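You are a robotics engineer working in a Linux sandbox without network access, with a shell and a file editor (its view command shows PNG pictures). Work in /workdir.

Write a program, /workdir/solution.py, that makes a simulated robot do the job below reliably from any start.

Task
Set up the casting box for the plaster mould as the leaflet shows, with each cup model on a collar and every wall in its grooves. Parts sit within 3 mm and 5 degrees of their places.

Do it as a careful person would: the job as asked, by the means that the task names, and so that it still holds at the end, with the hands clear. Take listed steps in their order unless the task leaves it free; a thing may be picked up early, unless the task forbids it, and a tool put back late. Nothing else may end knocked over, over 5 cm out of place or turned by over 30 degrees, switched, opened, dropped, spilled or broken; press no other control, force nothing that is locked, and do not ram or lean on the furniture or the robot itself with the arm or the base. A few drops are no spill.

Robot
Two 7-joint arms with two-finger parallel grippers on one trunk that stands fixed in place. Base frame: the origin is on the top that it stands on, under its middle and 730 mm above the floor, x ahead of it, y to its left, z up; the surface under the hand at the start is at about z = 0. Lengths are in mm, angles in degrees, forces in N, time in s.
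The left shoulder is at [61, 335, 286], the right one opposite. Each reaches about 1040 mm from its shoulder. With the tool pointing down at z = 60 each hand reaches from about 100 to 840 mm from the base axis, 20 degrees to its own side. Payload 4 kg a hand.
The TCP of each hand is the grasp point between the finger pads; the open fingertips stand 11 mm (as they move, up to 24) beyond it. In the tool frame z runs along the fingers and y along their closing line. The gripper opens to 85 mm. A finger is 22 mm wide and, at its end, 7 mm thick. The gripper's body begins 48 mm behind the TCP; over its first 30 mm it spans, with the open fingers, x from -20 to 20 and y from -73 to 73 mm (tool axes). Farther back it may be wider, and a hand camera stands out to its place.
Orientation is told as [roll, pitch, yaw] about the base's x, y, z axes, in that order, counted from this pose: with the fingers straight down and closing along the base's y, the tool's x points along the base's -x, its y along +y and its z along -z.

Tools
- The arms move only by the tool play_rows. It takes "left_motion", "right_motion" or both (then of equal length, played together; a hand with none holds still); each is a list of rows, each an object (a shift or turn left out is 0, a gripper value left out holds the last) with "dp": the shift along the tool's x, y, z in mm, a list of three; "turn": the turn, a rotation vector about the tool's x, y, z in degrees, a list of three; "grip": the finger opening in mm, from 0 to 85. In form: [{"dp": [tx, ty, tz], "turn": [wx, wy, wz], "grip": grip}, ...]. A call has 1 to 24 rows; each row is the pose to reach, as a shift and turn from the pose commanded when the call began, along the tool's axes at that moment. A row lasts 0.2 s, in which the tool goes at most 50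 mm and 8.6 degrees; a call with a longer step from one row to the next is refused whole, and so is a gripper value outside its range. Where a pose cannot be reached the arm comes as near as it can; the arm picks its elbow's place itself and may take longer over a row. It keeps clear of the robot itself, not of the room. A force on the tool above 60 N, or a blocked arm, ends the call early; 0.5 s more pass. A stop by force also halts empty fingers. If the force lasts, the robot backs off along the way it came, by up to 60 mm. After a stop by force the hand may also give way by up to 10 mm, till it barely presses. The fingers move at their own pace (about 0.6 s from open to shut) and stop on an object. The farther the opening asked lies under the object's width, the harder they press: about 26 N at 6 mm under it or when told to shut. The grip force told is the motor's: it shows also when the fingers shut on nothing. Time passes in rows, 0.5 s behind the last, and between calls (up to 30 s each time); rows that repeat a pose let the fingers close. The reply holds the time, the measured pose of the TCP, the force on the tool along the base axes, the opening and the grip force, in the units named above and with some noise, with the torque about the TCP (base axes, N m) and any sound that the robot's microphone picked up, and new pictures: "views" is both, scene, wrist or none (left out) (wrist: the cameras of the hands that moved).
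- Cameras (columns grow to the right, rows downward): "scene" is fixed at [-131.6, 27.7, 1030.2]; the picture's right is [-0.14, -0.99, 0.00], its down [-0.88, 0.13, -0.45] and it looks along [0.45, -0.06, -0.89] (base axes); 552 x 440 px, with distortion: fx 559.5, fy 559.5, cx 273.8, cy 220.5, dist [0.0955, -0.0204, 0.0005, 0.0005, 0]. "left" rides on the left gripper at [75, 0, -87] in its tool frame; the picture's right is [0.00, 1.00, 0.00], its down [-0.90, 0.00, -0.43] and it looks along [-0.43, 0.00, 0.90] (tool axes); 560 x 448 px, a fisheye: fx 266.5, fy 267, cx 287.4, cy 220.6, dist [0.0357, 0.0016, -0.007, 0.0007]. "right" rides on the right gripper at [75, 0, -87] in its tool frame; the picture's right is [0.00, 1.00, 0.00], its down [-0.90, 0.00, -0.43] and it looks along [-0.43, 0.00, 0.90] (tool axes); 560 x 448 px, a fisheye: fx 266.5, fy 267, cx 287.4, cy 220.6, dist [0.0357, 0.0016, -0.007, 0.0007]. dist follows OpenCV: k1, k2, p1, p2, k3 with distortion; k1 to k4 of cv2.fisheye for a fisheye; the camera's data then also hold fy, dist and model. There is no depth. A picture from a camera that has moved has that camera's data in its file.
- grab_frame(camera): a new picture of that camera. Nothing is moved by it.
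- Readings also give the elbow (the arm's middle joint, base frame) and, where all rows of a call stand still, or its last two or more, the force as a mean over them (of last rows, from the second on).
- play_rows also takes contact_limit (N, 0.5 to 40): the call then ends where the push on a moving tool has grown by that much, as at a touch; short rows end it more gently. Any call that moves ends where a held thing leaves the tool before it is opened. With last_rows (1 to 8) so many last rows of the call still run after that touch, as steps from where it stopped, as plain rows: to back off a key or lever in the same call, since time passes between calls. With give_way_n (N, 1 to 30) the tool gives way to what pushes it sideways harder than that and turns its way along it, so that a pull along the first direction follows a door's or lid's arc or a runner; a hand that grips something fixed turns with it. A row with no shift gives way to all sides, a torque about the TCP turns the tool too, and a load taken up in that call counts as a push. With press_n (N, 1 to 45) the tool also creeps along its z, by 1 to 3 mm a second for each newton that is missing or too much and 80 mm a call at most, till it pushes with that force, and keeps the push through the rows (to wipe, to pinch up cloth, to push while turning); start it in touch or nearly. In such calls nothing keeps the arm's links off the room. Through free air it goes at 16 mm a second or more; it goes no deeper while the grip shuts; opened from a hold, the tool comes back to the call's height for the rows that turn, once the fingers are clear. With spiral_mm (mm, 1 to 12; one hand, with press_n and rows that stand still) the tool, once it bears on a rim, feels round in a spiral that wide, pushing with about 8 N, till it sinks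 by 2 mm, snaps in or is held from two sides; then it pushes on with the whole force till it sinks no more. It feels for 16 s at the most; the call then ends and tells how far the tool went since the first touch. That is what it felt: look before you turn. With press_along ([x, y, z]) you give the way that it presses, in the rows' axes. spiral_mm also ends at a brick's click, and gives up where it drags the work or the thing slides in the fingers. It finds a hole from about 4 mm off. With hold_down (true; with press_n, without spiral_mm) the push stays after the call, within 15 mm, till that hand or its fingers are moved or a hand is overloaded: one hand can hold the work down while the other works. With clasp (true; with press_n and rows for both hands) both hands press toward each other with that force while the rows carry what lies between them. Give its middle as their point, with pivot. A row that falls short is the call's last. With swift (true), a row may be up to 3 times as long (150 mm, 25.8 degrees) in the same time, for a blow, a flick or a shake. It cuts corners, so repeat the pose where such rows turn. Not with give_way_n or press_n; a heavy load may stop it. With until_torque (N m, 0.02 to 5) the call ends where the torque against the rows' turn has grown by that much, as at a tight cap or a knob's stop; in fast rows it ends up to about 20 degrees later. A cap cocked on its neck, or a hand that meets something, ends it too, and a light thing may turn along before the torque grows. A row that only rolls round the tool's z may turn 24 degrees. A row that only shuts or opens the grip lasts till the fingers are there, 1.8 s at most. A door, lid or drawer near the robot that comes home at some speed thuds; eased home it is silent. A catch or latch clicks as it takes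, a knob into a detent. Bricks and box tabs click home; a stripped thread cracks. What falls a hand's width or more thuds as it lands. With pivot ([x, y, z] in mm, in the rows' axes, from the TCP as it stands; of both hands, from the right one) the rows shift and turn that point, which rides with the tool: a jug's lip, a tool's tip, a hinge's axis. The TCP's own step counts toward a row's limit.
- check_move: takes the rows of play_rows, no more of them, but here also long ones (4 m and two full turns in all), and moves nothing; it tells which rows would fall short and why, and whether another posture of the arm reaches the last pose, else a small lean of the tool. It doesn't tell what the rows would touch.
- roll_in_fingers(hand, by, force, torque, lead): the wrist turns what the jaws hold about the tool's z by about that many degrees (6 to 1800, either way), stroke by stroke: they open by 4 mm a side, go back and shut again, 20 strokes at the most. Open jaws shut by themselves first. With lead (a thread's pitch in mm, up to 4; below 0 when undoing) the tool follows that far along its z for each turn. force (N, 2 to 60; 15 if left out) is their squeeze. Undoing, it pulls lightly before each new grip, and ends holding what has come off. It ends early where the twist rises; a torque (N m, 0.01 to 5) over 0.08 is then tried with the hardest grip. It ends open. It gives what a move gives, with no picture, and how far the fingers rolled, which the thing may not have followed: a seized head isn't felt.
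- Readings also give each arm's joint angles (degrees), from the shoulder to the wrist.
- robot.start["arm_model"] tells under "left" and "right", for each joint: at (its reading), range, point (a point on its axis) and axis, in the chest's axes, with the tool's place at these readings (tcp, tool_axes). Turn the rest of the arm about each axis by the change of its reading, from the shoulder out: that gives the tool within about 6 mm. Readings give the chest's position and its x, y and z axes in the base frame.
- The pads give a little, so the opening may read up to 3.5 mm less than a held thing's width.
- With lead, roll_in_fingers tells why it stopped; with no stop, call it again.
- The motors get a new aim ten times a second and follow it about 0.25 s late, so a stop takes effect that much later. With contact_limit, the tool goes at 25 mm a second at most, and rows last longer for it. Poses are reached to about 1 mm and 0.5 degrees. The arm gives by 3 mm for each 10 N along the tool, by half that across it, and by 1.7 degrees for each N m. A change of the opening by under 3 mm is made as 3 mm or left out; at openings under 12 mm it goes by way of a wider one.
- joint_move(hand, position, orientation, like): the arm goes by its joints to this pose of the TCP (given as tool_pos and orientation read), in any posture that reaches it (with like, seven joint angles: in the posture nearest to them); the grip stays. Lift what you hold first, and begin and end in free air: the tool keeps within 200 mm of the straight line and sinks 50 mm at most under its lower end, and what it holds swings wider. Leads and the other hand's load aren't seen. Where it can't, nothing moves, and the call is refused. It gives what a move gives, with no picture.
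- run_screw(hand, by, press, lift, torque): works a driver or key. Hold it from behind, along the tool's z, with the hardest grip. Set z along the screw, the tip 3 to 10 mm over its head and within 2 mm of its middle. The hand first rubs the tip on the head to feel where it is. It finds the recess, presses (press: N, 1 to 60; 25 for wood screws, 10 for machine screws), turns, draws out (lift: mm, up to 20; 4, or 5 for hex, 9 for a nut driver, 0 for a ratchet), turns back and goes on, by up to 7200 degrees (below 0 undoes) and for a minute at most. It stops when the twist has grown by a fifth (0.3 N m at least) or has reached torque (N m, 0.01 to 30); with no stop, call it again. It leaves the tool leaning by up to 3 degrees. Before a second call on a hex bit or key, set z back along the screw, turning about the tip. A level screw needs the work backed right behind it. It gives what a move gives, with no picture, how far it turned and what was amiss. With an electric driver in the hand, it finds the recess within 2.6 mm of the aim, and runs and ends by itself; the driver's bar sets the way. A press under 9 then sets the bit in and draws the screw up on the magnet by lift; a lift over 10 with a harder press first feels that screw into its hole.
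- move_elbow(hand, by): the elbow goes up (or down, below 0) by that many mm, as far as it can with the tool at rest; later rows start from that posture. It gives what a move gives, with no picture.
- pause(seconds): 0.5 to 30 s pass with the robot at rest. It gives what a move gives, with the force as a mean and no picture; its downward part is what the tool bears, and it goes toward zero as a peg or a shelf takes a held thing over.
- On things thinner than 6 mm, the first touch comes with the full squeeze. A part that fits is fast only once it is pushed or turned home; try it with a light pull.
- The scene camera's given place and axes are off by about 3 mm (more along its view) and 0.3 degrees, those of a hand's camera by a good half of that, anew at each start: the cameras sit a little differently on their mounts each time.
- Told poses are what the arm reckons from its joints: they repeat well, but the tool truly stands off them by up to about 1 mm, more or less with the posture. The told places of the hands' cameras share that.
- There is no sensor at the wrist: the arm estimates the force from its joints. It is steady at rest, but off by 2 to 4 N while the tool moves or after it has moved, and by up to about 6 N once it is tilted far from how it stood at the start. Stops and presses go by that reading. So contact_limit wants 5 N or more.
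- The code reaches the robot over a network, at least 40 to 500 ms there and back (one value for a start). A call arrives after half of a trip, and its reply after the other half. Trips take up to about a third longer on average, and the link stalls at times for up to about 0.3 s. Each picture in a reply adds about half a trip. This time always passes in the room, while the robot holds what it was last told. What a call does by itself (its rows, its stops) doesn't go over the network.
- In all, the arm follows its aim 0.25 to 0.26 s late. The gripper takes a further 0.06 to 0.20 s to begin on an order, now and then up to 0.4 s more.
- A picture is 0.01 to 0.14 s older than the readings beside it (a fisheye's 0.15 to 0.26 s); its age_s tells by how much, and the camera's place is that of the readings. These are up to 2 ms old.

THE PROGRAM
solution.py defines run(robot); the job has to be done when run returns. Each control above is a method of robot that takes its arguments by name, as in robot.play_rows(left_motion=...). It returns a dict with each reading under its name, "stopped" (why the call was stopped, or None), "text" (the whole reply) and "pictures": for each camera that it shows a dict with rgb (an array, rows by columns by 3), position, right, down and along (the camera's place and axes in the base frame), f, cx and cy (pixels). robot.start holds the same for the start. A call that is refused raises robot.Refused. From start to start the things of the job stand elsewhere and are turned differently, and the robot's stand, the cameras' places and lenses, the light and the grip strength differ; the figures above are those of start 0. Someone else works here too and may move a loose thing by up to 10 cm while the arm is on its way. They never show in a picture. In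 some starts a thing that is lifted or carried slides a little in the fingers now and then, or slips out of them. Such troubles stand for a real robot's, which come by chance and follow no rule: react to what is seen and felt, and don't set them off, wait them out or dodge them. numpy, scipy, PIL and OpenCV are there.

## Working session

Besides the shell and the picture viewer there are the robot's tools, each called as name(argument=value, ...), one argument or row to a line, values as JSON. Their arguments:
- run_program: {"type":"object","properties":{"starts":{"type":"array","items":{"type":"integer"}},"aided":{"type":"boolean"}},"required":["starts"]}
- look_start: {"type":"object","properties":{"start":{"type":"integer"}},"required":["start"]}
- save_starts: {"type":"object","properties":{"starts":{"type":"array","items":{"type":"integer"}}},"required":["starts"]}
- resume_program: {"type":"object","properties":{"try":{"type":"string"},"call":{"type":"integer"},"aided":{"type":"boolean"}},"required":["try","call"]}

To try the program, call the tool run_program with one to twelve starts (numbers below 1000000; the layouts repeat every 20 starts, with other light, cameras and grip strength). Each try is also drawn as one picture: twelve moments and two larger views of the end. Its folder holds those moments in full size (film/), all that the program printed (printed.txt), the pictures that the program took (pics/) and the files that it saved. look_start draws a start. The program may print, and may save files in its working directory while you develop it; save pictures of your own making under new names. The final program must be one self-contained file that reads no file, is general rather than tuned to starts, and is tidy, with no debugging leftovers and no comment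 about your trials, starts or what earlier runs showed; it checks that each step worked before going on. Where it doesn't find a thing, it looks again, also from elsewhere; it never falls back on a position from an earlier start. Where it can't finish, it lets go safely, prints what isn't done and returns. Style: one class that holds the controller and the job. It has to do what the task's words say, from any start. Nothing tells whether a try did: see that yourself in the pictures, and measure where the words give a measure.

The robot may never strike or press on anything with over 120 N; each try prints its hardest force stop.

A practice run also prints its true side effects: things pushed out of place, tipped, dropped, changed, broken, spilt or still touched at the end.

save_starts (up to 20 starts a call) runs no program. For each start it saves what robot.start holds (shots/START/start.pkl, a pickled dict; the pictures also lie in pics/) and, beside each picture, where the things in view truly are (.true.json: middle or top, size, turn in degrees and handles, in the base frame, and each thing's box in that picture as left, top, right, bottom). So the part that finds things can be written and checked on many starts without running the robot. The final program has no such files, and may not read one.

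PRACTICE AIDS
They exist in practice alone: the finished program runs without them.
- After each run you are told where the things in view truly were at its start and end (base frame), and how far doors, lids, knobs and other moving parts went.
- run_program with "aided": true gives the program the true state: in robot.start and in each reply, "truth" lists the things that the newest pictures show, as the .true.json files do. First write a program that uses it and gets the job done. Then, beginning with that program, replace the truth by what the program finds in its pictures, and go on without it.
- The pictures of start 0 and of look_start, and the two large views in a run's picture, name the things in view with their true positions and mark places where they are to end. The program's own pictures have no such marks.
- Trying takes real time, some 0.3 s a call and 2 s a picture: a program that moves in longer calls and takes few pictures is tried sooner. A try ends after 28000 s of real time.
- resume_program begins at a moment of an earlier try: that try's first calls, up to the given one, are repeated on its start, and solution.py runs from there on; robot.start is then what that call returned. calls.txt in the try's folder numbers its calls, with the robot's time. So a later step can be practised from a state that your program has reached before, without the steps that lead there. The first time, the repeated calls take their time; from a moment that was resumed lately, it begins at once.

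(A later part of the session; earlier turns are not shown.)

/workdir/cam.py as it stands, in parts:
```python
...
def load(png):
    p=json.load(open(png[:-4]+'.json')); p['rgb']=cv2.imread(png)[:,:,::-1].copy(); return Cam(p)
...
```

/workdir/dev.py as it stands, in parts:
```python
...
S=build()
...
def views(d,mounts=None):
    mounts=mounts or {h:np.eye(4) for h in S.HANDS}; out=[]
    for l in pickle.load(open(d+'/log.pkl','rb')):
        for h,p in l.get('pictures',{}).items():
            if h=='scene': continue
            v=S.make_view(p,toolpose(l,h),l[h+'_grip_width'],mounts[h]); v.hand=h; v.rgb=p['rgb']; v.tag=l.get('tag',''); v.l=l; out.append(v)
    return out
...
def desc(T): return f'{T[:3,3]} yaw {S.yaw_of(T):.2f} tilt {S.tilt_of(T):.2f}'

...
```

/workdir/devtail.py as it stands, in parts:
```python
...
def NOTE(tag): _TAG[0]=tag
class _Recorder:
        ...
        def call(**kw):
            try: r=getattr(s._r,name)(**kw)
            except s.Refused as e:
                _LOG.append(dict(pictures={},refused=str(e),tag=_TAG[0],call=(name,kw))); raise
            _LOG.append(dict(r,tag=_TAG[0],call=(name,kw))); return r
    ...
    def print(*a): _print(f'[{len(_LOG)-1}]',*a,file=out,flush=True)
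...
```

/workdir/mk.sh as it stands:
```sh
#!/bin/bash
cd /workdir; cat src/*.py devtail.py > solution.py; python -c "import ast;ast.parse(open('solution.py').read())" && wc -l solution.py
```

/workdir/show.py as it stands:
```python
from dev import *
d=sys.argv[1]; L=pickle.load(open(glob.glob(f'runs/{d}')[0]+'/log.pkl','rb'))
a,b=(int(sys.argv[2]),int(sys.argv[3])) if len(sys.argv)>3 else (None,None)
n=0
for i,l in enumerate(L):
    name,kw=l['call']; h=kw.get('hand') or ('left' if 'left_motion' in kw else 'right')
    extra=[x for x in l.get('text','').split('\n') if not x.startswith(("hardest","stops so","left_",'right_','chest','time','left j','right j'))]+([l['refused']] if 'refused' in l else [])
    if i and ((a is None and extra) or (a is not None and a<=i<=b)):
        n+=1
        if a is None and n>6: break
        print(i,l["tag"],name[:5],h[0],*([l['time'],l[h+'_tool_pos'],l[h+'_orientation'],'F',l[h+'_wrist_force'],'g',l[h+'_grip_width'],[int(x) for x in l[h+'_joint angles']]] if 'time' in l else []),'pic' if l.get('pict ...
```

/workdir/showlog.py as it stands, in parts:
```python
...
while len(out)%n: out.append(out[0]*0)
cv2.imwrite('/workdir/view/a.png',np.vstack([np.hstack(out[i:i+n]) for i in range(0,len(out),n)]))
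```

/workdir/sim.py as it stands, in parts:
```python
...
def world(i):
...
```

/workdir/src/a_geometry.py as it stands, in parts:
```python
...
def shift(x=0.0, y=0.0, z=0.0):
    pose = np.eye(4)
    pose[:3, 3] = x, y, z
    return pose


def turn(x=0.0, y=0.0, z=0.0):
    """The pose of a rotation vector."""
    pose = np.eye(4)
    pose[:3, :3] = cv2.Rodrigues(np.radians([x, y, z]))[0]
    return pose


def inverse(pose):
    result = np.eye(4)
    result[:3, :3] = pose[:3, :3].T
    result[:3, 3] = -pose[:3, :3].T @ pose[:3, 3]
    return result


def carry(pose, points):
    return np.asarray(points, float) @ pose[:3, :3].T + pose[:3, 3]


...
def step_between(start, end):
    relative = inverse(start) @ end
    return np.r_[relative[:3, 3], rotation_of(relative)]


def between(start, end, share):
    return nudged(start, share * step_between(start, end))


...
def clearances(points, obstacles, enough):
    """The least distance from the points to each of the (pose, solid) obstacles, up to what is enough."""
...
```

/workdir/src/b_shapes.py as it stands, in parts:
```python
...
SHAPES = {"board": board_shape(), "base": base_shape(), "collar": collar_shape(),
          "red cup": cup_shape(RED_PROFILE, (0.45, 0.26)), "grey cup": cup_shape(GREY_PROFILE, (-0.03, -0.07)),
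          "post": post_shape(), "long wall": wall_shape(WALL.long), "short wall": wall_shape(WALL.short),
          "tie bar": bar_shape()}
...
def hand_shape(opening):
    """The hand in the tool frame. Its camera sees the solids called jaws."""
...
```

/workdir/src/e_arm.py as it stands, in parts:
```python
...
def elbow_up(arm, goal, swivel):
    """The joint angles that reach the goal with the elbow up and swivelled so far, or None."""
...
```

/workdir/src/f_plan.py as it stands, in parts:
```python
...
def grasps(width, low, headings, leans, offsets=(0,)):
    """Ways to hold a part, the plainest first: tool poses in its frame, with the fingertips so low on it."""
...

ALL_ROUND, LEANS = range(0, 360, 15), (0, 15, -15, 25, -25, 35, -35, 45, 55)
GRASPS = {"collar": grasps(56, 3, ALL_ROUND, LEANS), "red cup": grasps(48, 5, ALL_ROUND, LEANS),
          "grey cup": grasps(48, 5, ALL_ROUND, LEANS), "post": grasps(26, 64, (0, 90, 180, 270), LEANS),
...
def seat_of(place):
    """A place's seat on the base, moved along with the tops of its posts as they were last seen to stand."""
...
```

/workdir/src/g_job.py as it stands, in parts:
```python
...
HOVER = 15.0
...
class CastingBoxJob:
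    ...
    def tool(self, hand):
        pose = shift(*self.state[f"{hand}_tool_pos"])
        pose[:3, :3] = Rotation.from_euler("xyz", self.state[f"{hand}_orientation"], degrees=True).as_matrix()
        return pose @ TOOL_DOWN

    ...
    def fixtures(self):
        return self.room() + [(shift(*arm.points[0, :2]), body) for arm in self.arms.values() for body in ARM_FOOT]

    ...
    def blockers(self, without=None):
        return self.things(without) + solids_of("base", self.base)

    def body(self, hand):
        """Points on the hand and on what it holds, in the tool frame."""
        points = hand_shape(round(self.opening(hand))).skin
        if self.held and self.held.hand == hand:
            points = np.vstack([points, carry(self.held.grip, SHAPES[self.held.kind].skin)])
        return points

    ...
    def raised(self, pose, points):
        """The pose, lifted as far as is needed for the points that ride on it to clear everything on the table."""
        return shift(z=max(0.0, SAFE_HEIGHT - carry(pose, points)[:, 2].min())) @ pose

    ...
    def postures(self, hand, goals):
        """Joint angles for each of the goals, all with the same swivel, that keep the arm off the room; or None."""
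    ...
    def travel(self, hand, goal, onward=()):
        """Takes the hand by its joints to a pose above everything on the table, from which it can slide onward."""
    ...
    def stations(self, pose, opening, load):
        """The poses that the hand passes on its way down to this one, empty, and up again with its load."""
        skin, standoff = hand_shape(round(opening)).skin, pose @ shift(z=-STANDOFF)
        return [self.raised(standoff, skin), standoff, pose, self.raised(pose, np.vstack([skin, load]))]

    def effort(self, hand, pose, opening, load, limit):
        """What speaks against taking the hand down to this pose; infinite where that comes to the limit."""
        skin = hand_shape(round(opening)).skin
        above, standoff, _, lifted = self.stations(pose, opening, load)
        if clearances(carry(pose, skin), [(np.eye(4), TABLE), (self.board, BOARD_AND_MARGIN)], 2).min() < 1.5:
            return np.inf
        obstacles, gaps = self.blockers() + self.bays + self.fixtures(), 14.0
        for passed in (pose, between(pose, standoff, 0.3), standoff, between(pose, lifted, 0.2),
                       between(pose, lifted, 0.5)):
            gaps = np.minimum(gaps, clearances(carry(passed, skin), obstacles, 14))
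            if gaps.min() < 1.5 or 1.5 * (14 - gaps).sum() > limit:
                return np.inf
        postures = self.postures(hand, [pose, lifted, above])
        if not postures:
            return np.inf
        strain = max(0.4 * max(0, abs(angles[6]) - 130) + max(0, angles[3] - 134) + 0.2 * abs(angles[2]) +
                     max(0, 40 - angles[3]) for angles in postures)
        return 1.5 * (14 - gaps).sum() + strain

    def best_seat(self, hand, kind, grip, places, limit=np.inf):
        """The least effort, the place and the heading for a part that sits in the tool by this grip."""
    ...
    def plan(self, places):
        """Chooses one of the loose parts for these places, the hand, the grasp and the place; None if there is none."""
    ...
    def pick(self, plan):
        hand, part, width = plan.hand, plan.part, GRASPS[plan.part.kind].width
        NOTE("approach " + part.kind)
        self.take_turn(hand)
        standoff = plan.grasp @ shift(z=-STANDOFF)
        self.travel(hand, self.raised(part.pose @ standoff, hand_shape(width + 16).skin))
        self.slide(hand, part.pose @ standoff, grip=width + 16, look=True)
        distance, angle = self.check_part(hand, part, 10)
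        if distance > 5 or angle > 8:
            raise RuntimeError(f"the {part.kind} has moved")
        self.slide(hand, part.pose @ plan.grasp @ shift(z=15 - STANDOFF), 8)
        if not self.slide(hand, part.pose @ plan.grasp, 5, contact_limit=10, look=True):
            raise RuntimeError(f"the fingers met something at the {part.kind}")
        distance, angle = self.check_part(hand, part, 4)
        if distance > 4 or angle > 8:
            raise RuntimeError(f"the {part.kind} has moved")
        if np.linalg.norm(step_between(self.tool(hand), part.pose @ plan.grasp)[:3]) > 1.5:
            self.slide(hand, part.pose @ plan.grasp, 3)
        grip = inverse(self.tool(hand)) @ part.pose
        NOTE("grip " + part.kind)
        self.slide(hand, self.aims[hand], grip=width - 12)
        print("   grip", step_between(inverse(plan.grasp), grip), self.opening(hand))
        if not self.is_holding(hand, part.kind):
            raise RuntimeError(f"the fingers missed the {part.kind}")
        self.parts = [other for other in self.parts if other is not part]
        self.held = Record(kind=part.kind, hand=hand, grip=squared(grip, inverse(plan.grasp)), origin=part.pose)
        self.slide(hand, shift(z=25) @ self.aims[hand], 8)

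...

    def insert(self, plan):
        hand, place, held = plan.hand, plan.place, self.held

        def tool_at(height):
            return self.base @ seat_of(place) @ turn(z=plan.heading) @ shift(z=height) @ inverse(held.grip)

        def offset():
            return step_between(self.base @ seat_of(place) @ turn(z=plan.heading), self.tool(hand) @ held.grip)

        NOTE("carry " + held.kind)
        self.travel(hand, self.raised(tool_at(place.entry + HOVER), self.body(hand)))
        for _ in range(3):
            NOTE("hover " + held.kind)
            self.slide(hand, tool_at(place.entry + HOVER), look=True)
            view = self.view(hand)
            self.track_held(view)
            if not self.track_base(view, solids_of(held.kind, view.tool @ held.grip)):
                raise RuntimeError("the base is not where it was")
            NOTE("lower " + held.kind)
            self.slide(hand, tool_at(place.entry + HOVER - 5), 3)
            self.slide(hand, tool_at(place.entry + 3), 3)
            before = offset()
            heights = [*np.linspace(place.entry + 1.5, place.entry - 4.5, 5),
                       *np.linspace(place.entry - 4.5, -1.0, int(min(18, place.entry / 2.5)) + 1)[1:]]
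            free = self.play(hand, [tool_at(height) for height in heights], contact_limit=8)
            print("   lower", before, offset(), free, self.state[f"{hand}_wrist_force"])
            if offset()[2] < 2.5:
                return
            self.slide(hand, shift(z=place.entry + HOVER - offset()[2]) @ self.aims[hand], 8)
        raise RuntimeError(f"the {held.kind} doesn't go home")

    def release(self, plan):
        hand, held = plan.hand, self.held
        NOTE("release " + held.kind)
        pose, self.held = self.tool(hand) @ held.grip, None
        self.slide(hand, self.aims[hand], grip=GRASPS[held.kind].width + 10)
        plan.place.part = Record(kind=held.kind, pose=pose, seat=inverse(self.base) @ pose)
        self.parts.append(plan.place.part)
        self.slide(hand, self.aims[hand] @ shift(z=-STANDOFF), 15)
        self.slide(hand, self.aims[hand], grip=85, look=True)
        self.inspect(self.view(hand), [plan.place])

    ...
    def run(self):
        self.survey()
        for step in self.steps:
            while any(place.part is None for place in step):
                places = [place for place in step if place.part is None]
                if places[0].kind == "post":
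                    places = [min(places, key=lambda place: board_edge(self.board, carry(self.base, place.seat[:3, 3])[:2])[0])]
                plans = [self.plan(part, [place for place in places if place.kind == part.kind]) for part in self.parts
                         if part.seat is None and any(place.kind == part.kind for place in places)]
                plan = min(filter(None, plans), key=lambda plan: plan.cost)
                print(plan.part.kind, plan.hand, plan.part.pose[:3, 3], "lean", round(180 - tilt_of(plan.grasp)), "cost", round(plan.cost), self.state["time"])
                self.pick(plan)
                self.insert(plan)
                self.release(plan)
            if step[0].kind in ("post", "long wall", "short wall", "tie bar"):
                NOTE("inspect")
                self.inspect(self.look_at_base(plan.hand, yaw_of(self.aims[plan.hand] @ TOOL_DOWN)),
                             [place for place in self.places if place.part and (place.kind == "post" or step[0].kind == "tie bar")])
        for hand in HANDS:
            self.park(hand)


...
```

```bash
cd /workdir && cat > t13.py <<'E'
from sim import *
for i in (15,6,17):
    J=world(i); print(i,'board',desc(J.board),'base',desc(J.base))
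    for part in J.parts:
        if 'cup' in part.kind or 'collar' in part.kind: print('  ',part.kind,desc(part.pose))
J=world(15); part=[p for p in J.parts if p.kind=='red cup'][0]; J.parts=[p for p in J.parts if p.kind not in('collar','grey cup')]
res=[]
for way in S.GRASPS['red cup'].ways:
  for hand in S.HANDS:
    pose=part.pose@way.tool; skin=S.hand_shape(64).skin; load=S.carry(S.inverse(way.tool),S.SHAPES[part.kind].skin)
    st=J.stations(pose,64,load)
    ik=[S.elbow_up(J.arms[hand],g,0) is not None for g in st]
    if all(ik):
        g=np.min([S.clearances(S.carry(q,skin),J.blockers()+J.fixtures()+[(np.eye(4),S.TABLE),(J.board,S.BOARD_AND_MARGIN)],14) for q in st],0)
        res.append((round(g.min(),1),int(g.argmin())-len(g),hand,way.lean,way.heading,J.postures(hand,st) is not None))
print(*sorted(res,reverse=True)[:14],sep='\n')
E
python t13.py
```

```text
15 board [310.  65.   0.] yaw 90.00 tilt 0.00 base [220.   72.   11.5] yaw -109.00 tilt 0.00
   collar [ 222. -122.   12.] yaw -5.00 tilt 0.00
   collar [ 210. -220.   12.] yaw -90.00 tilt 0.00
   red cup [ 154.37 -326.      9.76] yaw 180.00 tilt 24.00
   grey cup [ 393. -322.   12.] yaw -100.00 tilt 0.00
6 board [310.  65.   0.] yaw 90.00 tilt 0.00 base [217.   59.   11.5] yaw -79.00 tilt 0.00
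   collar [ 394. -306.   12.] yaw 62.00 tilt 0.00
   collar [ 218. -336.   12.] yaw 177.00 tilt 0.00
   red cup [ 127. -247.    0.] yaw 90.00 tilt 0.00
   grey cup [ 300. -305.   12.] yaw -90.00 tilt 0.00
17 board [362.   1.   0.] yaw 90.00 tilt 0.00 base [310.   15.   11.5] yaw 104.00 tilt 0.00
   collar [ 265. -202.   12.] yaw 88.00 tilt 0.00
   collar [ 218. -294.   12.] yaw -149.00 tilt 0.00
   red cup [ 201.96 -376.      9.38] yaw 180.00 tilt 23.00
   grey cup [ 371. -349.   12.] yaw -73.00 tilt 0.00
(np.float64(-14.2), -3, 'left', 55, 195, True)
(np.float64(-15.0), -3, 'left', 55, 180, True)
(np.float64(-16.3), -3, 'left', 55, 210, True)
(np.float64(-19.3), -3, 'right', 55, 225, True)
(np.float64(-19.3), -3, 'left', 55, 225, True)
(np.float64(-22.9), -3, 'left', -35, 0, True)
(np.float64(-23.2), -3, 'left', -35, 15, True)
(np.float64(-24.2), -3, 'right', 55, 240, True)
(np.float64(-26.1), -3, 'left', -35, 30, True)
(np.float64(-29.2), -3, 'right', 55, 255, True)
(np.float64(-29.4), -3, 'right', 55, 120, True)
(np.float64(-30.4), -3, 'left', -35, 45, True)
(np.float64(-35.6), -3, 'right', 55, 270, False)
(np.float64(-36.0), -3, 'right', 55, 105, True)
```

View /workdir/shots/15/pics/000_scene.png

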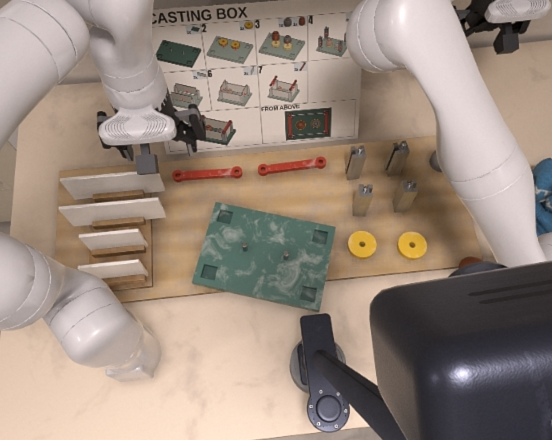

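```bash
cd /workdir && python - <<'E'
p='src/f_plan.py'; s=open(p).read()
s=s.replace("ALL_ROUND, LEANS = range(0, 360, 15), (0, 15, -15, 25, -25, 35, -35, 45, 55)","ALL_ROUND = range(0, 360, 15)\nLEANS = (0, 15, -15, 25, -25, 35, -35, 45)\nSTEEP_LEANS = LEANS + (-45, 55, -55, 65, 72)")
s=s.replace("grasps(48, 5, ALL_ROUND, LEANS)","grasps(48, 5, ALL_ROUND, STEEP_LEANS)").replace("grasps(56, 3, ALL_ROUND, LEANS)","grasps(56, 3, ALL_ROUND, STEEP_LEANS)")
open(p,'w').write(s)
p='src/g_job.py'; s=open(p).read()
s=s.replace("""                       between(pose, lifted, 0.5)):""","""                       between(pose, lifted, 0.5), lifted):""")
open(p,'w').write(s)
E
python t13.py | tail -14; python sim.py 15 6 17
```

```text
(np.float64(8.0), -1, 'left', -55, 15, True)
(np.float64(7.2), -1, 'left', 65, 195, True)
(np.float64(7.0), -2, 'right', 72, 150, True)
(np.float64(6.3), -1, 'left', 72, 195, True)
(np.float64(5.6), -2, 'right', -55, 45, True)
(np.float64(5.6), -2, 'left', -55, 45, True)
(np.float64(5.1), -1, 'left', -55, 0, True)
(np.float64(4.6), -19, 'right', 65, 210, True)
(np.float64(4.6), -19, 'left', 65, 210, True)
(np.float64(4.1), -3, 'right', 65, 225, True)
(np.float64(4.1), -3, 'left', 65, 225, True)
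(np.float64(3.8), -2, 'right', 72, 135, True)
(np.float64(3.7), -3, 'right', 65, 150, True)
(np.float64(1.8), -20, 'right', -55, 30, True)
15 coR0/29 coR35/46 grR15/29 reR55/100 poR0/9 poR0/10 poR15/21 poR35/33 loL0/10 loL25/38 shL15/27 shL35/76 tiR0/26 tiL0/30 24
6 coR15/32 coR25/43 grR15/29 reR45/64 poR0/9 poR0/10 poR15/21 poR15/36 loL0/10 loL25/38 shL15/27 shL35/72 tiL0/22 tiR0/26 28
17 coR15/41 coR25/44 grR0/19 reR45/55 poR0/9 poR15/21 poR15/23 poR15/29 loL0/9 loL25/30 shL0/11 shL15/27 tiL0/22 tiR25/58 31
```

```bash
cd /workdir && python - <<'E'
p='src/g_job.py'; s=open(p).read()
s=s.replace("""        self.travel(hand, self.raised(part.pose @ standoff, hand_shape(width + 16).skin))
""","""        above, *onward = self.stations(part.pose @ plan.grasp, width + 16, carry(inverse(plan.grasp), SHAPES[part.kind].skin))
        self.travel(hand, above, onward)
""")
s=s.replace("""    def insert(self, plan):
        hand, place, held = plan.hand, plan.place, self.held

        def tool_at(height):
            return self.base @ seat_of(place) @ turn(z=plan.heading) @ shift(z=height) @ inverse(held.grip)

        def offset():
            return step_between(self.base @ seat_of(place) @ turn(z=plan.heading), self.tool(hand) @ held.grip)

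        NOTE("carry " + held.kind)
        self.travel(hand, self.raised(tool_at(place.entry + HOVER), self.body(hand)))
""","""    def insert(self, places):
        held = self.held
        hand = held.hand
        _, place, heading = self.best_seat(hand, held.kind, held.grip, [p for p in places if p.kind == held.kind])

        def tool_at(height):
            return self.base @ seat_of(place) @ turn(z=heading) @ shift(z=height) @ inverse(held.grip)

        def offset():
            return step_between(self.base @ seat_of(place) @ turn(z=heading), self.tool(hand) @ held.grip)

        NOTE("carry " + held.kind)
        self.travel(hand, self.raised(tool_at(place.entry + HOVER), self.body(hand)), [tool_at(0)])
""").replace("""            if offset()[2] < 2.5:
                return
""","""            if offset()[2] < 2.5:
                return place
""").replace("""    def release(self, plan):
        hand, held = plan.hand, self.held
""","""    def release(self, place):
        hand, held = self.held.hand, self.held
""").replace("plan.place","place")
a=s.index("                plans = [self.plan("); b=s.index("                print(plan.part.kind")
s=s[:a]+"                plan = self.plan(places)\n"+s[b:]
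s=s.replace("""                self.insert(plan)
                self.release(plan)
""","""                self.release(self.insert(places))
""")
open(p,'w').write(s)
E
./mk.sh
```

```text
1248 solution.py
```

run_program(
  starts=[0,3],
)

```text
start 0: the program ran to its end; ended at 449 s after 146 calls; force stops 0; side effects: mould post is still touched; picture: runs/013_start0/film.png
truly, at the start (base frame, mm): casting base middle [248.0, -34.0, 35.0], turned -6.0 degrees; model collar middle [281.0, -218.0, 19.0], turned 13.0 degrees; cup model middle [283.0, -420.0, 38.0], turned -70.0 degrees; model collar middle [155.0, -293.0, 7.0], turned -102.0 degrees; cup model middle [350.0, -405.0, 32.0], turned -90.0 degrees; corner post middle [350.0, -230.0, 68.0], turned -98.0 degrees; corner post middle [350.0, -315.0, 68.0], turned -93.0 degrees; corner post middle [435.0, -230.0, 68.0], turned 2.0 degrees; corner post middle [435.0, -315.0, 68.0], turned 7.0 degrees; long wall middle [435.0, 255.0, 66.0], turned -90.0 degrees; long wall middle [375.0, 255.0, 66.0], turned -90.0 degrees; short wall middle [315.0, 255.0, 66.0], turned -90.0 degrees; short wall middle [255.0, 255.0, 66.0], turned -90.0 degrees; tie bar middle [465.0, 75.0, 19.0], turned -92.0 degrees; tie bar middle [492.0, -130.0, 19.0], turned -83.0 degrees; wall holder middle [345.0, 255.0, 28.0], turned -90.0 degrees
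truly, at the end (base frame, mm): casting base middle [248.0, -34.0, 35.0], turned -6.0 degrees; model collar middle [207.0, -29.0, 37.0], turned -83.0 degrees; cup model middle [288.0, -38.0, 71.0], turned -106.0 degrees; model collar middle [288.0, -38.0, 38.0], turned -168.0 degrees; cup model middle [206.0, -29.0, 64.0], turned 39.0 degrees; corner post middle [350.0, 15.0, 77.0], turned 174.0 degrees; corner post middle [338.0, -104.0, 76.0], turned 84.0 degrees; corner post middle [156.0, 36.0, 74.0], turned -96.0 degrees; corner post middle [435.0, -315.0, 208.0], turned 7.0 degrees; long wall middle [435.0, 255.0, 66.0], turned -90.0 degrees; long wall middle [375.0, 255.0, 66.0], turned -90.0 degrees; short wall middle [315.0, 255.0, 66.0], turned -90.0 degrees; short wall middle [255.0, 255.0, 66.0], turned -90.0 degrees; tie bar middle [465.0, 75.0, 19.0], turned -92.0 degrees; tie bar middle [492.0, -130.0, 19.0], turned -83.0 degrees; wall holder middle [345.0, 255.0, 28.0], turned -90.0 degrees
FAILED 146 carry post RuntimeError('the right hand finds no clear way')
real 254 cpu 50 calls 147 pics 42

start 3: the program ran to its end; ended at 215 s after 74 calls; force stops 0; side effects: mould model grey is still touched; picture: runs/013_start3/film.png
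truly, at the start (base frame, mm): casting base middle [211.0, -79.0, 36.0], turned 58.0 degrees; model collar middle [383.0, -474.0, 19.0], turned 157.0 degrees; cup model middle [138.0, -440.0, 32.0], turned -85.0 degrees; model collar middle [233.0, -382.0, 19.0], turned 93.0 degrees; cup model middle [301.0, -463.0, 32.0], turned -90.0 degrees; corner post middle [300.0, -288.0, 68.0], turned -98.0 degrees; corner post middle [300.0, -373.0, 68.0], turned -93.0 degrees; corner post middle [385.0, -288.0, 68.0], turned 2.0 degrees; corner post middle [385.0, -373.0, 68.0], turned 7.0 degrees; long wall middle [384.0, 197.0, 66.0], turned -90.0 degrees; long wall middle [324.0, 197.0, 66.0], turned -90.0 degrees; short wall middle [264.0, 197.0, 66.0], turned -90.0 degrees; short wall middle [204.0, 197.0, 66.0], turned -90.0 degrees; tie bar middle [414.0, 18.0, 19.0], turned -92.0 degrees; tie bar middle [415.0, -162.0, 19.0], turned -88.0 degrees; mould board middle [310.0, -93.0, 6.0], turned -90.0 degrees
truly, at the end (base frame, mm): casting base middle [211.0, -79.0, 36.0], turned 58.0 degrees; model collar middle [233.0, -45.0, 39.0], turned 141.0 degrees; cup model middle [138.0, -440.0, 32.0], turned -85.0 degrees; model collar middle [189.0, -114.0, 39.0], turned -164.0 degrees; cup model middle [300.0, -462.0, 32.0], turned -87.0 degrees; corner post middle [300.0, -288.0, 68.0], turned -98.0 degrees; corner post middle [300.0, -373.0, 68.0], turned -93.0 degrees; corner post middle [385.0, -288.0, 68.0], turned 2.0 degrees; corner post middle [385.0, -373.0, 68.0], turned 7.0 degrees; long wall middle [384.0, 197.0, 66.0], turned -90.0 degrees; long wall middle [324.0, 197.0, 66.0], turned -90.0 degrees; short wall middle [264.0, 197.0, 66.0], turned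 -90.0 degrees; short wall middle [204.0, 197.0, 66.0], turned -90.0 degrees; tie bar middle [414.0, 18.0, 19.0], turned -92.0 degrees; tie bar middle [415.0, -162.0, 19.0], turned -88.0 degrees; blue t-shirt middle [278.0, -676.0, 32.0], its own corners (two of the hem, then the upper outer ends) [[199.0, -680.0, 1.0], [271.0, -672.0, 1.0], [328.0, -774.0, 1.0], [224.0, -599.0, 1.0]], the middle of its top edge [362.0, -698.0, 5.0], 20% lying open
FAILED 74 grip grey cup RuntimeError('the grey cup has slipped out of the fingers')
real 133 cpu 43 calls 75 pics 23
```

```bash
cd /workdir && cut -c1-190 runs/013_start0/log.txt | head -80; echo; cut -c1-190 runs/013_start3/log.txt | tail -22; python show.py 013_start0;  python show.py 013_start3
```

```text
[24] missing {}
[24] collar right [ 281.06 -217.39   11.33] lean 15 cost 40 99.5
[26]    part (array([-0.44,  0.17,  0.14,  0.02,  0.01,  0.  ]), np.float64(0.78), 136)
[28]    part (array([-0.06, -0.76,  0.19,  0.02,  0.  , -0.  ]), np.float64(0.74), 136)
[29]    grip [ 0.16 -0.92  0.13  0.08  0.15 -0.03] 55.9
[33]    held [ 0.37 -0.21  0.08  0.01 -0.01 -0.  ] 0.76 107
[33]    base [-0.15  0.04  1.03  0.36 -0.05  0.22] 0.84 207
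[36]    lower [-0.34  0.11 31.07  0.15  0.28 -0.08] [-0.28 -0.4   0.28  0.11  0.15 -0.15] True [-0.4, -0.3, 2.6]
[39]    base [ 0.17 -0.03  0.03 -0.17  0.12  0.  ] 0.89 349
[39]    seat collar [ 0.   -0.34  0.56 -0.1  -0.13 89.85] 0.93 82
[39] collar right [ 155.57 -292.49   -0.32] lean 35 cost 51 169.6
[42]    part (array([-0.02,  0.06, -0.05, -0.  ,  0.01,  0.  ]), np.float64(0.8), 139)
[44]    part (array([-0.46, -0.22,  0.1 , -0.04,  0.03,  0.  ]), np.float64(0.82), 138)
[45]    grip [-0.2  -0.27 -0.03 -0.04  0.04  0.2 ] 55.9
[50]    held [-0.23 -0.71  0.18 -0.03 -0.09  0.03] 0.8 117
[50]    base [-0.02 -0.42  0.41  0.06 -0.    0.03] 0.83 287
[53]    lower [-0.51 -0.1  30.56 -0.04  0.11 -0.18] [-0.13  0.28 -0.04 -0.11  0.19 -0.18] True [1.6, -2.5, 4.1]
[56]    base [-0.02  0.05 -0.21 -0.   -0.03  0.02] 0.82 409
[56]    seat collar [  0.23  -0.32   0.26  -0.48  -0.1  119.82] 0.95 76
[56] grey cup right [ 350.26 -404.3    11.85] lean 0 cost 20 208.8
[60]    part (array([ 0.61, -0.42,  0.05,  0.02, -0.01, -0.  ]), np.float64(0.66), 111)
[62]    part (array([-0.46, -0.06,  0.27,  0.  ,  0.03, -0.  ]), np.float64(0.65), 111)
[63]    grip [-0.11 -0.13  0.3  -0.1  -0.15  0.2 ] 48.0
[67]    held [ 0.74 -0.43  0.23 -0.01 -0.09 -0.  ] 0.7 89
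[67]    base [ 0.09  0.49 -0.31  0.05  0.02 -0.1 ] 0.91 213
[70]    lower [-0.23 -0.2  17.05 -0.   -0.16  0.27] [ 0.04 -0.76  0.85 -0.   -0.16  0.27] True [0.8, 0.2, 2.0]
[73]    base [-0.27 -0.49  0.36 -0.01  0.04 -0.01] 0.92 324
[73]    seat grey cup [  0.14  -0.02   0.04  -0.09  -0.28 -44.73] 0.87 80
[73] red cup right [ 283.05 -419.35   11.65] lean 15 cost 30 248.4
[76]    part (array([ 0.24, -0.12,  0.21, -0.01,  0.  ,  0.  ]), np.float64(0.81), 132)
[78]    part (array([ 0.28,  0.29, -0.32,  0.  , -0.01,  0.  ]), np.float64(0.78), 132)
[79]    grip [ 0.16  0.28 -0.33 -0.08 -0.16  0.03] 47.5
[83]    held [-0.49 -0.65 -0.02 -0.03  0.14  0.01] 0.82 106
[83]    base [ 0.13  0.17  0.29  0.16 -0.1   0.11] 0.78 250
[86]    lower [-0.16  0.19 17.    0.07 -0.11  0.17] [ 0.67  0.73  0.18  0.16 -0.09  0.24] True [1.1, -1.2, 0.3]
[89]    base [ 0.02 -0.13 -0.42 -0.32 -0.01 -0.12] 0.87 349
[89]    seat red cup [  0.32  -0.84   0.17   0.02   0.18 150.24] 0.85 100
[89] post right [ 349.96 -229.58   10.51] lean 0 cost 9 287.8
[92]    part (array([-0.18, -0.25,  0.09,  0.02,  0.07, -0.44]), np.float64(0.77), 172)
[94]    part (array([-0.54,  0.14,  0.29, -0.02,  0.11,  0.43]), np.float64(0.75), 167)
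[95]    grip [-0.69  0.49  0.19 -0.08  0.06  0.4 ] 25.9
[100]    held [-0.63 -0.78  0.11 -0.06 -0.23 -0.  ] 0.88 137
[100]    base [ 0.32  0.7   0.49  0.17 -0.2   0.14] 0.85 213
[103]    lower [-0.41 -0.35 15.08 -0.07  0.14  0.16] [-0.89 -0.93  0.68 -0.26  0.24  0.06] True [0.5, 1.9, 0.5]
[106]    base [-0.6  -0.79 -0.05 -0.14  0.2  -0.05] 0.87 329
[106]    seat post [-0.43 -0.47  0.82 -0.27 -0.06 -0.35] 0.86 147
[106] post right [ 350.03 -314.34   10.6 ] lean 0 cost 12 331.1
[108]    part (array([-0.36, -0.19,  0.1 , -0.02,  0.06, -0.62]), np.float64(0.84), 172)
[110]    part (array([ 0.07, -0.06,  0.24,  0.01,  0.09,  0.23]), np.float64(0.84), 167)
[111]    grip [-0.19 -0.18  0.33  0.13  0.07  0.37] 25.9
[116]    held [-0.35 -0.67 -0.26  0.09 -0.13 -0.03] 0.85 137
[116]    base [ 0.01  1.2   0.21 -0.12 -0.18 -0.03] 0.84 247
[119]    lower [-0.45 -0.31 14.72 -0.08  0.08 -0.14] [-0.25 -0.44  0.81 -0.08  0.08 -0.14] False [0.2, -1.1, -0.5]
[122]    base [ 0.2  -0.7  -0.31  0.11 -0.    0.11] 0.88 308
[122]    seat post [-1.16  0.15  1.12 -0.05 -0.    0.11] 0.82 147
[122] post right [ 434.61 -229.32   10.82] lean 15 cost 32 378.6
[124]    part (array([-0.5 , -0.78, -0.04,  0.01,  0.06, -0.54]), np.float64(0.74), 169)
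[126]    part (array([ 0.69,  0.25, -0.21,  0.04,  0.02,  0.25]), np.float64(0.72), 167)
[127]    grip [ 0.92  0.45 -0.19 -0.03  0.07  0.29] 25.9
[131]    held [ 0.38  0.05  0.15 -0.06  0.2   0.03] 0.77 123
[131]    base [-0.13  0.35 -0.54  0.1   0.49 -0.02] 0.77 206
[134]    lower [ 0.55  0.71 14.98  0.12 -0.26  0.16] [-0.06 -0.25  0.87 -0.17 -0.06  0.07] True [2.0, -0.1, 3.3]
[137]    base [ 0.19  0.01 -0.38 -0.    0.14 -0.01] 0.89 263
[137]    seat post [-0.8  -0.15  1.93 -0.33  0.03  0.01] 0.81 144
[137] post right [ 434.68 -314.47   10.98] lean 35 cost 59 429.8
[141]    part (array([ 0.89,  0.41, -0.11,  0.03,  0.02,  0.07]), np.float64(0.76), 172)
[143]    part (array([0.22, 0.01, 0.19, 0.01, 0.01, 0.11]), np.float64(0.71), 168)
[144]    grip [ 0.77 -0.    0.63 -0.14 -0.09  0.05] 25.9
Traceback (most recent call last):
  File "solution.py", line 1244, in run
    try: _run(_Recorder(robot))
         ~~~~^^^^^^^^^^^^^^^^^^
  File "solution.py", line 1221, in run
    CastingBoxJob(robot).run()
    ~~~~~~~~~~~~~~~~~~~~~~~~^^
  File "solution.py", line 1211, in run
    self.release(self.insert(places))
                 ~~~~~~~~~~~^^^^^^^^
  File "solution.py", line 1159, in insert
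    self.travel(hand, self.raised(tool_at(place.entry + HOVER), self.body(hand)), [tool_at(0)])

Traceback (most recent call last):
  File "solution.py", line 1244, in run
    try: _run(_Recorder(robot))
         ~~~~^^^^^^^^^^^^^^^^^^
  File "solution.py", line 1221, in run
    CastingBoxJob(robot).run()
    ~~~~~~~~~~~~~~~~~~~~~~~~^^
  File "solution.py", line 1210, in run
    self.pick(plan)
    ~~~~~~~~~^^^^^^
  File "solution.py", line 1136, in pick
    self.slide(hand, shift(z=25) @ self.aims[hand], 8)
    ~~~~~~~~~~^^^^^^^^^^^^^^^^^^^^^^^^^^^^^^^^^^^^^^^^
  File "solution.py", line 905, in slide
    return self.play(hand, [between(self.aims[hand], goal, (row + 1) / count) for row in range(count)], **options)
           ~~~~~~~~~^^^^^^^^^^^^^^^^^^^^^^^^^^^^^^^^^^^^^^^^^^^^^^^^^^^^^^^^^^^^^^^^^^^^^^^^^^^^^^^^^^^^^^^^^^^^^^
  File "solution.py", line 889, in play
    return self.arrived(hand, poses[-1], "contact_limit" in options)
           ~~~~~~~~~~~~^^^^^^^^^^^^^^^^^^^^^^^^^^^^^^^^^^^^^^^^^^^^^
  File "solution.py", line 896, in arrived
    raise RuntimeError(f"the {self.held.kind} has slipped out of the fingers")
RuntimeError: the grey cup has slipped out of the fingers
119 lower post play_ r 373.6 [337.2, -104.4, 107.6] [-0.6, 0.0, 83.8] F [0.2, -1.1, -0.5] g 25.9 [40, 23, 1, 120, 0, 35, -135]  stopped in row 9 (right hand): the force on the tool changed by as much as was asked; the commanded pose now lies on the row's line, as far along as the tool got
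39 lower collar play_ r 144.3 [232.5, -44.4, 79.2] [0.4, -1.1, 133.3] F [-2.7, 0.5, 1.8] g 55.6 [55, 25, -3, 125, 0, 28, -105]  stopped in row 7 (right hand): the force on the tool changed by as much as was asked; the commanded pose now lies on the row's line, as far along as the tool got
```

View /workdir/runs/013_start0/film.png

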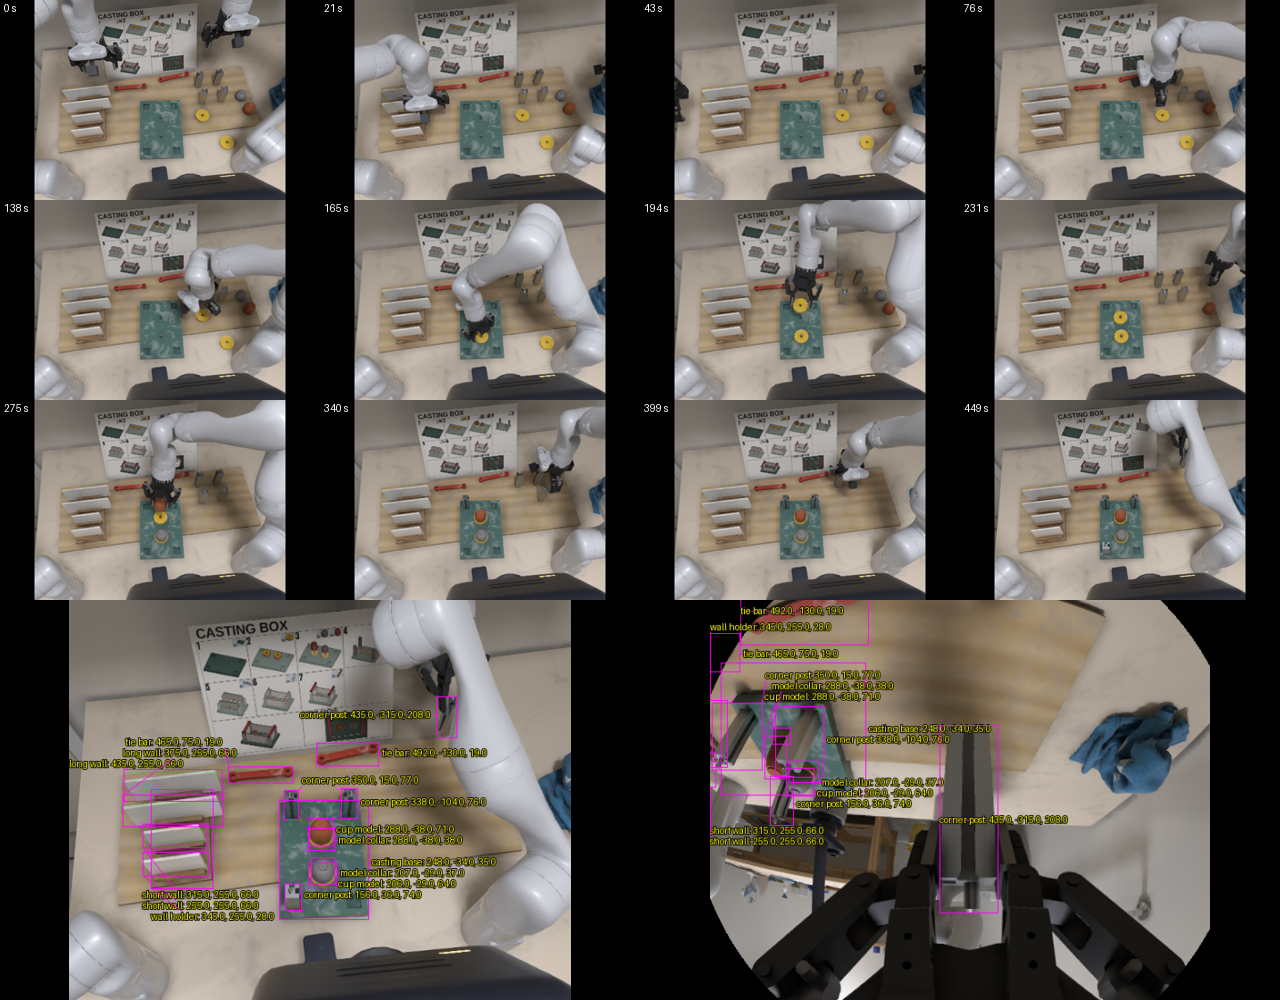

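```bash
cd /workdir && head -22 runs/013_start3/log.txt | cut -c1-170; python show.py 013_start3 68 74; cat > pic.py <<'E'
# python pic.py run call [call...]  -> sheet of the wrist pictures of these calls
from dev import *
L=pickle.load(open(glob.glob(f'runs/{sys.argv[1]}')[0]+'/log.pkl','rb')); ims=[]
for c in map(int,sys.argv[2:]):
    for h,p in L[c].get('pictures',{}).items():
        im=np.ascontiguousarray(p['rgb']).copy(); cv2.putText(im,f'{c} {L[c]["tag"]}',(90,20),0,0.6,(255,255,0),2); ims.append(im)
n=min(len(ims),3); ims+= [ims[0]*0]*(-len(ims)%n)
cv2.imwrite('view/a.png',np.vstack([np.hstack(ims[i:i+n]) for i in range(0,len(ims),n)])[...,::-1])
E
python pic.py 013_start3 69 70 71 72 73 74
```

```text
[26] missing {}
[26] collar right [ 380.47 -472.52   10.84] lean 0 cost 25 87.8
[29]    part (array([ 0.34, -0.52,  0.46,  0.01,  0.  , -0.  ]), np.float64(0.76), 134)
[31]    part (array([-0.04, -0.35,  0.48,  0.01,  0.03,  0.  ]), np.float64(0.46), 133)
[32]    grip [ 0.5  -0.6   0.59 -0.05 -0.07 -0.  ] 55.6
[36]    held [-0.98  0.58  2.38  0.    0.32  0.  ] 0.72 118
[36]    base [ 0.57 -1.75 -1.82  0.79  0.16 -0.05] 0.62 331
[39]    lower [ 0.62  0.26 30.37 -0.33 -0.23  0.05] [-1.95  0.84 24.95  0.05  0.23  0.15] False [-2.7, 0.5, 1.8]
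[41]    held [ 0.1  -0.07  0.34  0.01  0.01 -0.  ] 0.76 116
[41]    base [ 0.07  2.31 -1.08 -0.81  0.15  0.08] 0.89 340
[44]    lower [ 1.51 -0.89 31.07 -0.14  0.02 -0.34] [ 0.43 -0.21  0.67 -0.01 -0.17 -0.04] True [-3.2, 1.8, 2.8]
[47]    base [ 0.02  0.06 -0.05 -0.03 -0.06  0.01] 0.9 407
[47]    seat collar [ -0.31  -0.51   0.6   -0.01  -0.11 -75.04] 0.96 82
[47] collar right [ 232.21 -381.85   10.29] lean 35 cost 69 157.2
[51]    part (array([ 0.19,  1.06,  0.82, -0.04, -0.02, -0.  ]), np.float64(0.75), 139)
[53]    part (array([-0.3 ,  0.95, -0.7 ,  0.03,  0.  , -0.  ]), np.float64(0.73), 137)
[54]    grip [-0.28  1.23 -0.57 -0.13 -0.01 -0.1 ] 56.0
[59]    held [-1.33 -0.19  0.9  -0.01  0.01  0.  ] 0.84 109
[59]    base [-1.41  0.77  1.57  0.24 -0.43 -0.02] 0.86 206
[62]    lower [-0.03 -0.36 31.01 -0.29  0.05 -0.03] [ 0.21  0.01  0.02 -0.19  0.05 -0.03] True [-0.2, -2.2, 4.2]
[65]    base [-0.07  0.19 -0.64 -0.02 -0.04  0.06] 0.87 368
[65]    seat collar [ 0.4  -0.36  0.4   0.14  0.05 44.97] 0.94 75
68 approach grey cup joint r 204.2 [263.1, -283.5, 168.3] [10.3, -13.7, 124.4] F [-0.7, -1.8, 0.8] g 85.2 [4, 11, 1, 127, -7, 57, -52]  
69 approach grey cup joint r 206.9 [298.8, -461.8, 169.8] [-0.2, -0.2, 59.8] F [0.1, -1.5, 1.4] g 85.2 [-27, 6, 2, 128, 0, 44, -90]  
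70 approach grey cup play_ r 208.3 [299.3, -461.4, 98.2] [-0.1, -0.1, 59.9] F [-0.3, -2.3, -0.1] g 64.4 [-28, 17, 0, 134, 0, 27, -90] pic 
71 approach grey cup play_ r 209.4 [298.6, -462.4, 83.3] [-0.1, -0.1, 59.9] F [-0.7, -0.7, 1.7] g 64.4 [-29, 20, 0, 136, 0, 23, -89]  
72 approach grey cup play_ r 212.1 [298.7, -462.8, 38.1] [-0.1, -0.1, 59.9] F [-0.5, -2.4, 1.2] g 64.4 [-29, 28, 0, 138, -1, 12, -89] pic 
73 grip grey cup play_ r 213.4 [298.8, -462.8, 38.4] [-0.2, -0.1, 59.9] F [-0.3, -2.9, 2.2] g 48.0 [-29, 28, 0, 138, -1, 12, -89]  
74 grip grey cup play_ r 215.3 [299.1, -462.2, 63.9] [-0.1, -0.1, 59.9] F [0.1, -1.4, 3.4] g 37.2 [-28, 23, 1, 137, -1, 18, -89]  
```

View /workdir/view/a.png

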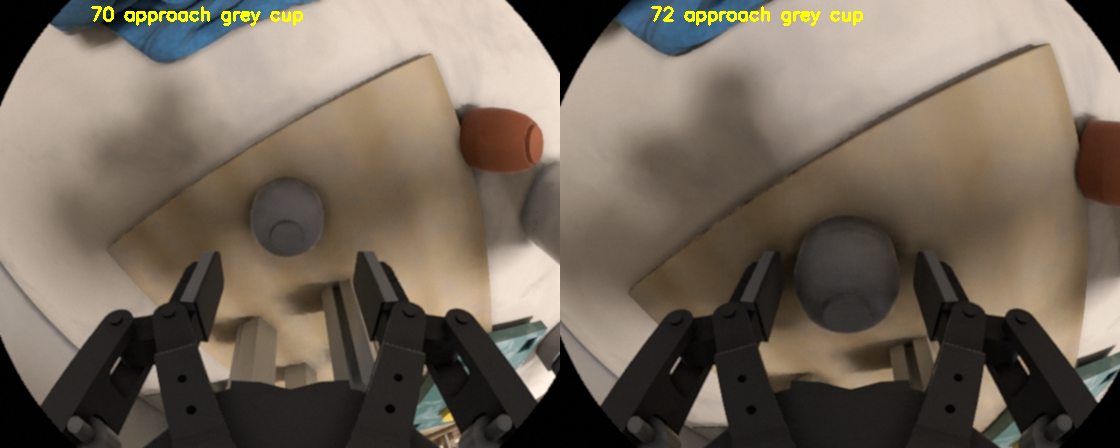

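```bash
cd /workdir && python show.py 013_start3 28 41 | cut -c1-170; python pic.py 013_start3 29 31 36 41 ; python - <<'E'
import pickle
L=pickle.load(open('/workdir/runs/013_start3/log.pkl','rb'))
print([ (i,round(p.get('age_s',-1),2)) for i,l in enumerate(L) for p in l.get('pictures',{}).values()])
print(L[36]['pictures']['right'].keys())
E
```

```text
28 approach collar joint r 122.7 [380.4, -472.3, 167.6] [0.0, -0.1, 150.0] F [-0.6, -1.3, 0.7] g 85.2 [-37, 17, -17, 115, 6, 47, -13]  
29 approach collar play_ r 124.1 [380.2, -472.1, 93.8] [0.0, -0.1, 150.0] F [-0.1, -1.9, -0.1] g 72.0 [-34, 26, -13, 121, 10, 33, -16] pic 
30 approach collar play_ r 125.2 [380.6, -472.8, 78.8] [0.0, -0.1, 150.0] F [-0.8, -1.6, 0.8] g 72.0 [-35, 28, -14, 122, 13, 31, -19]  
31 approach collar play_ r 128.0 [380.3, -472.8, 34.0] [0.0, -0.1, 150.0] F [-0.6, -1.9, -0.1] g 72.0 [-32, 34, -10, 124, 15, 22, -21] pic 
32 grip collar play_ r 129.3 [380.4, -472.8, 34.2] [0.0, -0.1, 150.0] F [-0.5, -1.8, 0.3] g 55.6 [-32, 34, -10, 124, 15, 22, -21]  
33 grip collar play_ r 130.7 [381.2, -473.0, 59.2] [0.0, -0.1, 150.0] F [-0.6, -3.3, -0.5] g 55.6 [-33, 31, -12, 122, 14, 27, -19]  
34 carry collar play_ r 132.9 [380.4, -472.6, 174.9] [0.0, -0.1, 150.0] F [-0.1, -0.9, -0.7] g 55.6 [-38, 16, -17, 114, 6, 49, -12]  
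35 carry collar joint r 138.4 [230.3, -44.4, 174.3] [0.0, 0.1, 133.2] F [0.0, -2.1, 0.2] g 55.6 [56, 13, -2, 118, 1, 48, -106]  
36 hover collar play_ r 139.8 [230.4, -44.9, 96.6] [0.0, 0.1, 133.2] F [-0.8, -0.2, -0.9] g 55.6 [57, 23, -2, 124, 1, 32, -107] pic 
37 lower collar play_ r 141.1 [234.7, -45.5, 91.9] [0.5, -0.5, 133.2] F [-0.6, -0.5, 0.6] g 55.6 [55, 24, -2, 124, 0, 31, -105]  
38 lower collar play_ r 142.2 [234.7, -45.5, 84.6] [0.5, -0.5, 133.2] F [0.6, -1.2, 1.4] g 55.6 [55, 25, -2, 124, 0, 30, -105]  
39 lower collar play_ r 144.3 [232.5, -44.4, 79.2] [0.4, -1.1, 133.3] F [-2.7, 0.5, 1.8] g 55.6 [55, 25, -3, 125, 0, 28, -105]  stopped in row 7 (right hand): the force o
40 lower collar play_ r 145.5 [234.3, -46.0, 98.0] [0.3, -1.0, 133.3] F [-1.8, -1.7, 0.9] g 55.6 [55, 23, -3, 124, 0, 32, -104]  
41 hover collar play_ r 146.5 [236.1, -47.0, 97.2] [0.2, -0.7, 132.9] F [-2.7, -0.7, 0.6] g 55.6 [55, 23, -2, 124, 0, 32, -105] pic 
[(0, 0.05), (0, 0.18), (0, 0.18), (7, 0.18), (9, 0.19), (11, 0.17), (14, 0.18), (18, 0.18), (20, 0.18), (22, 0.17), (24, 0.18), (26, 0.18), (29, 0.17), (31, 0.15), (36, 0.18), (41, 0.17), (47, 0.16), (51, 0.16), (53, 0.16), (59, 0.17), (65, 0.16), (70, 0.16), (72, 0.18)]
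dict_keys(['position', 'right', 'down', 'along', 'f', 'cx', 'cy', 'fy', 'dist', 'model', 'age_s', 'rgb'])
```

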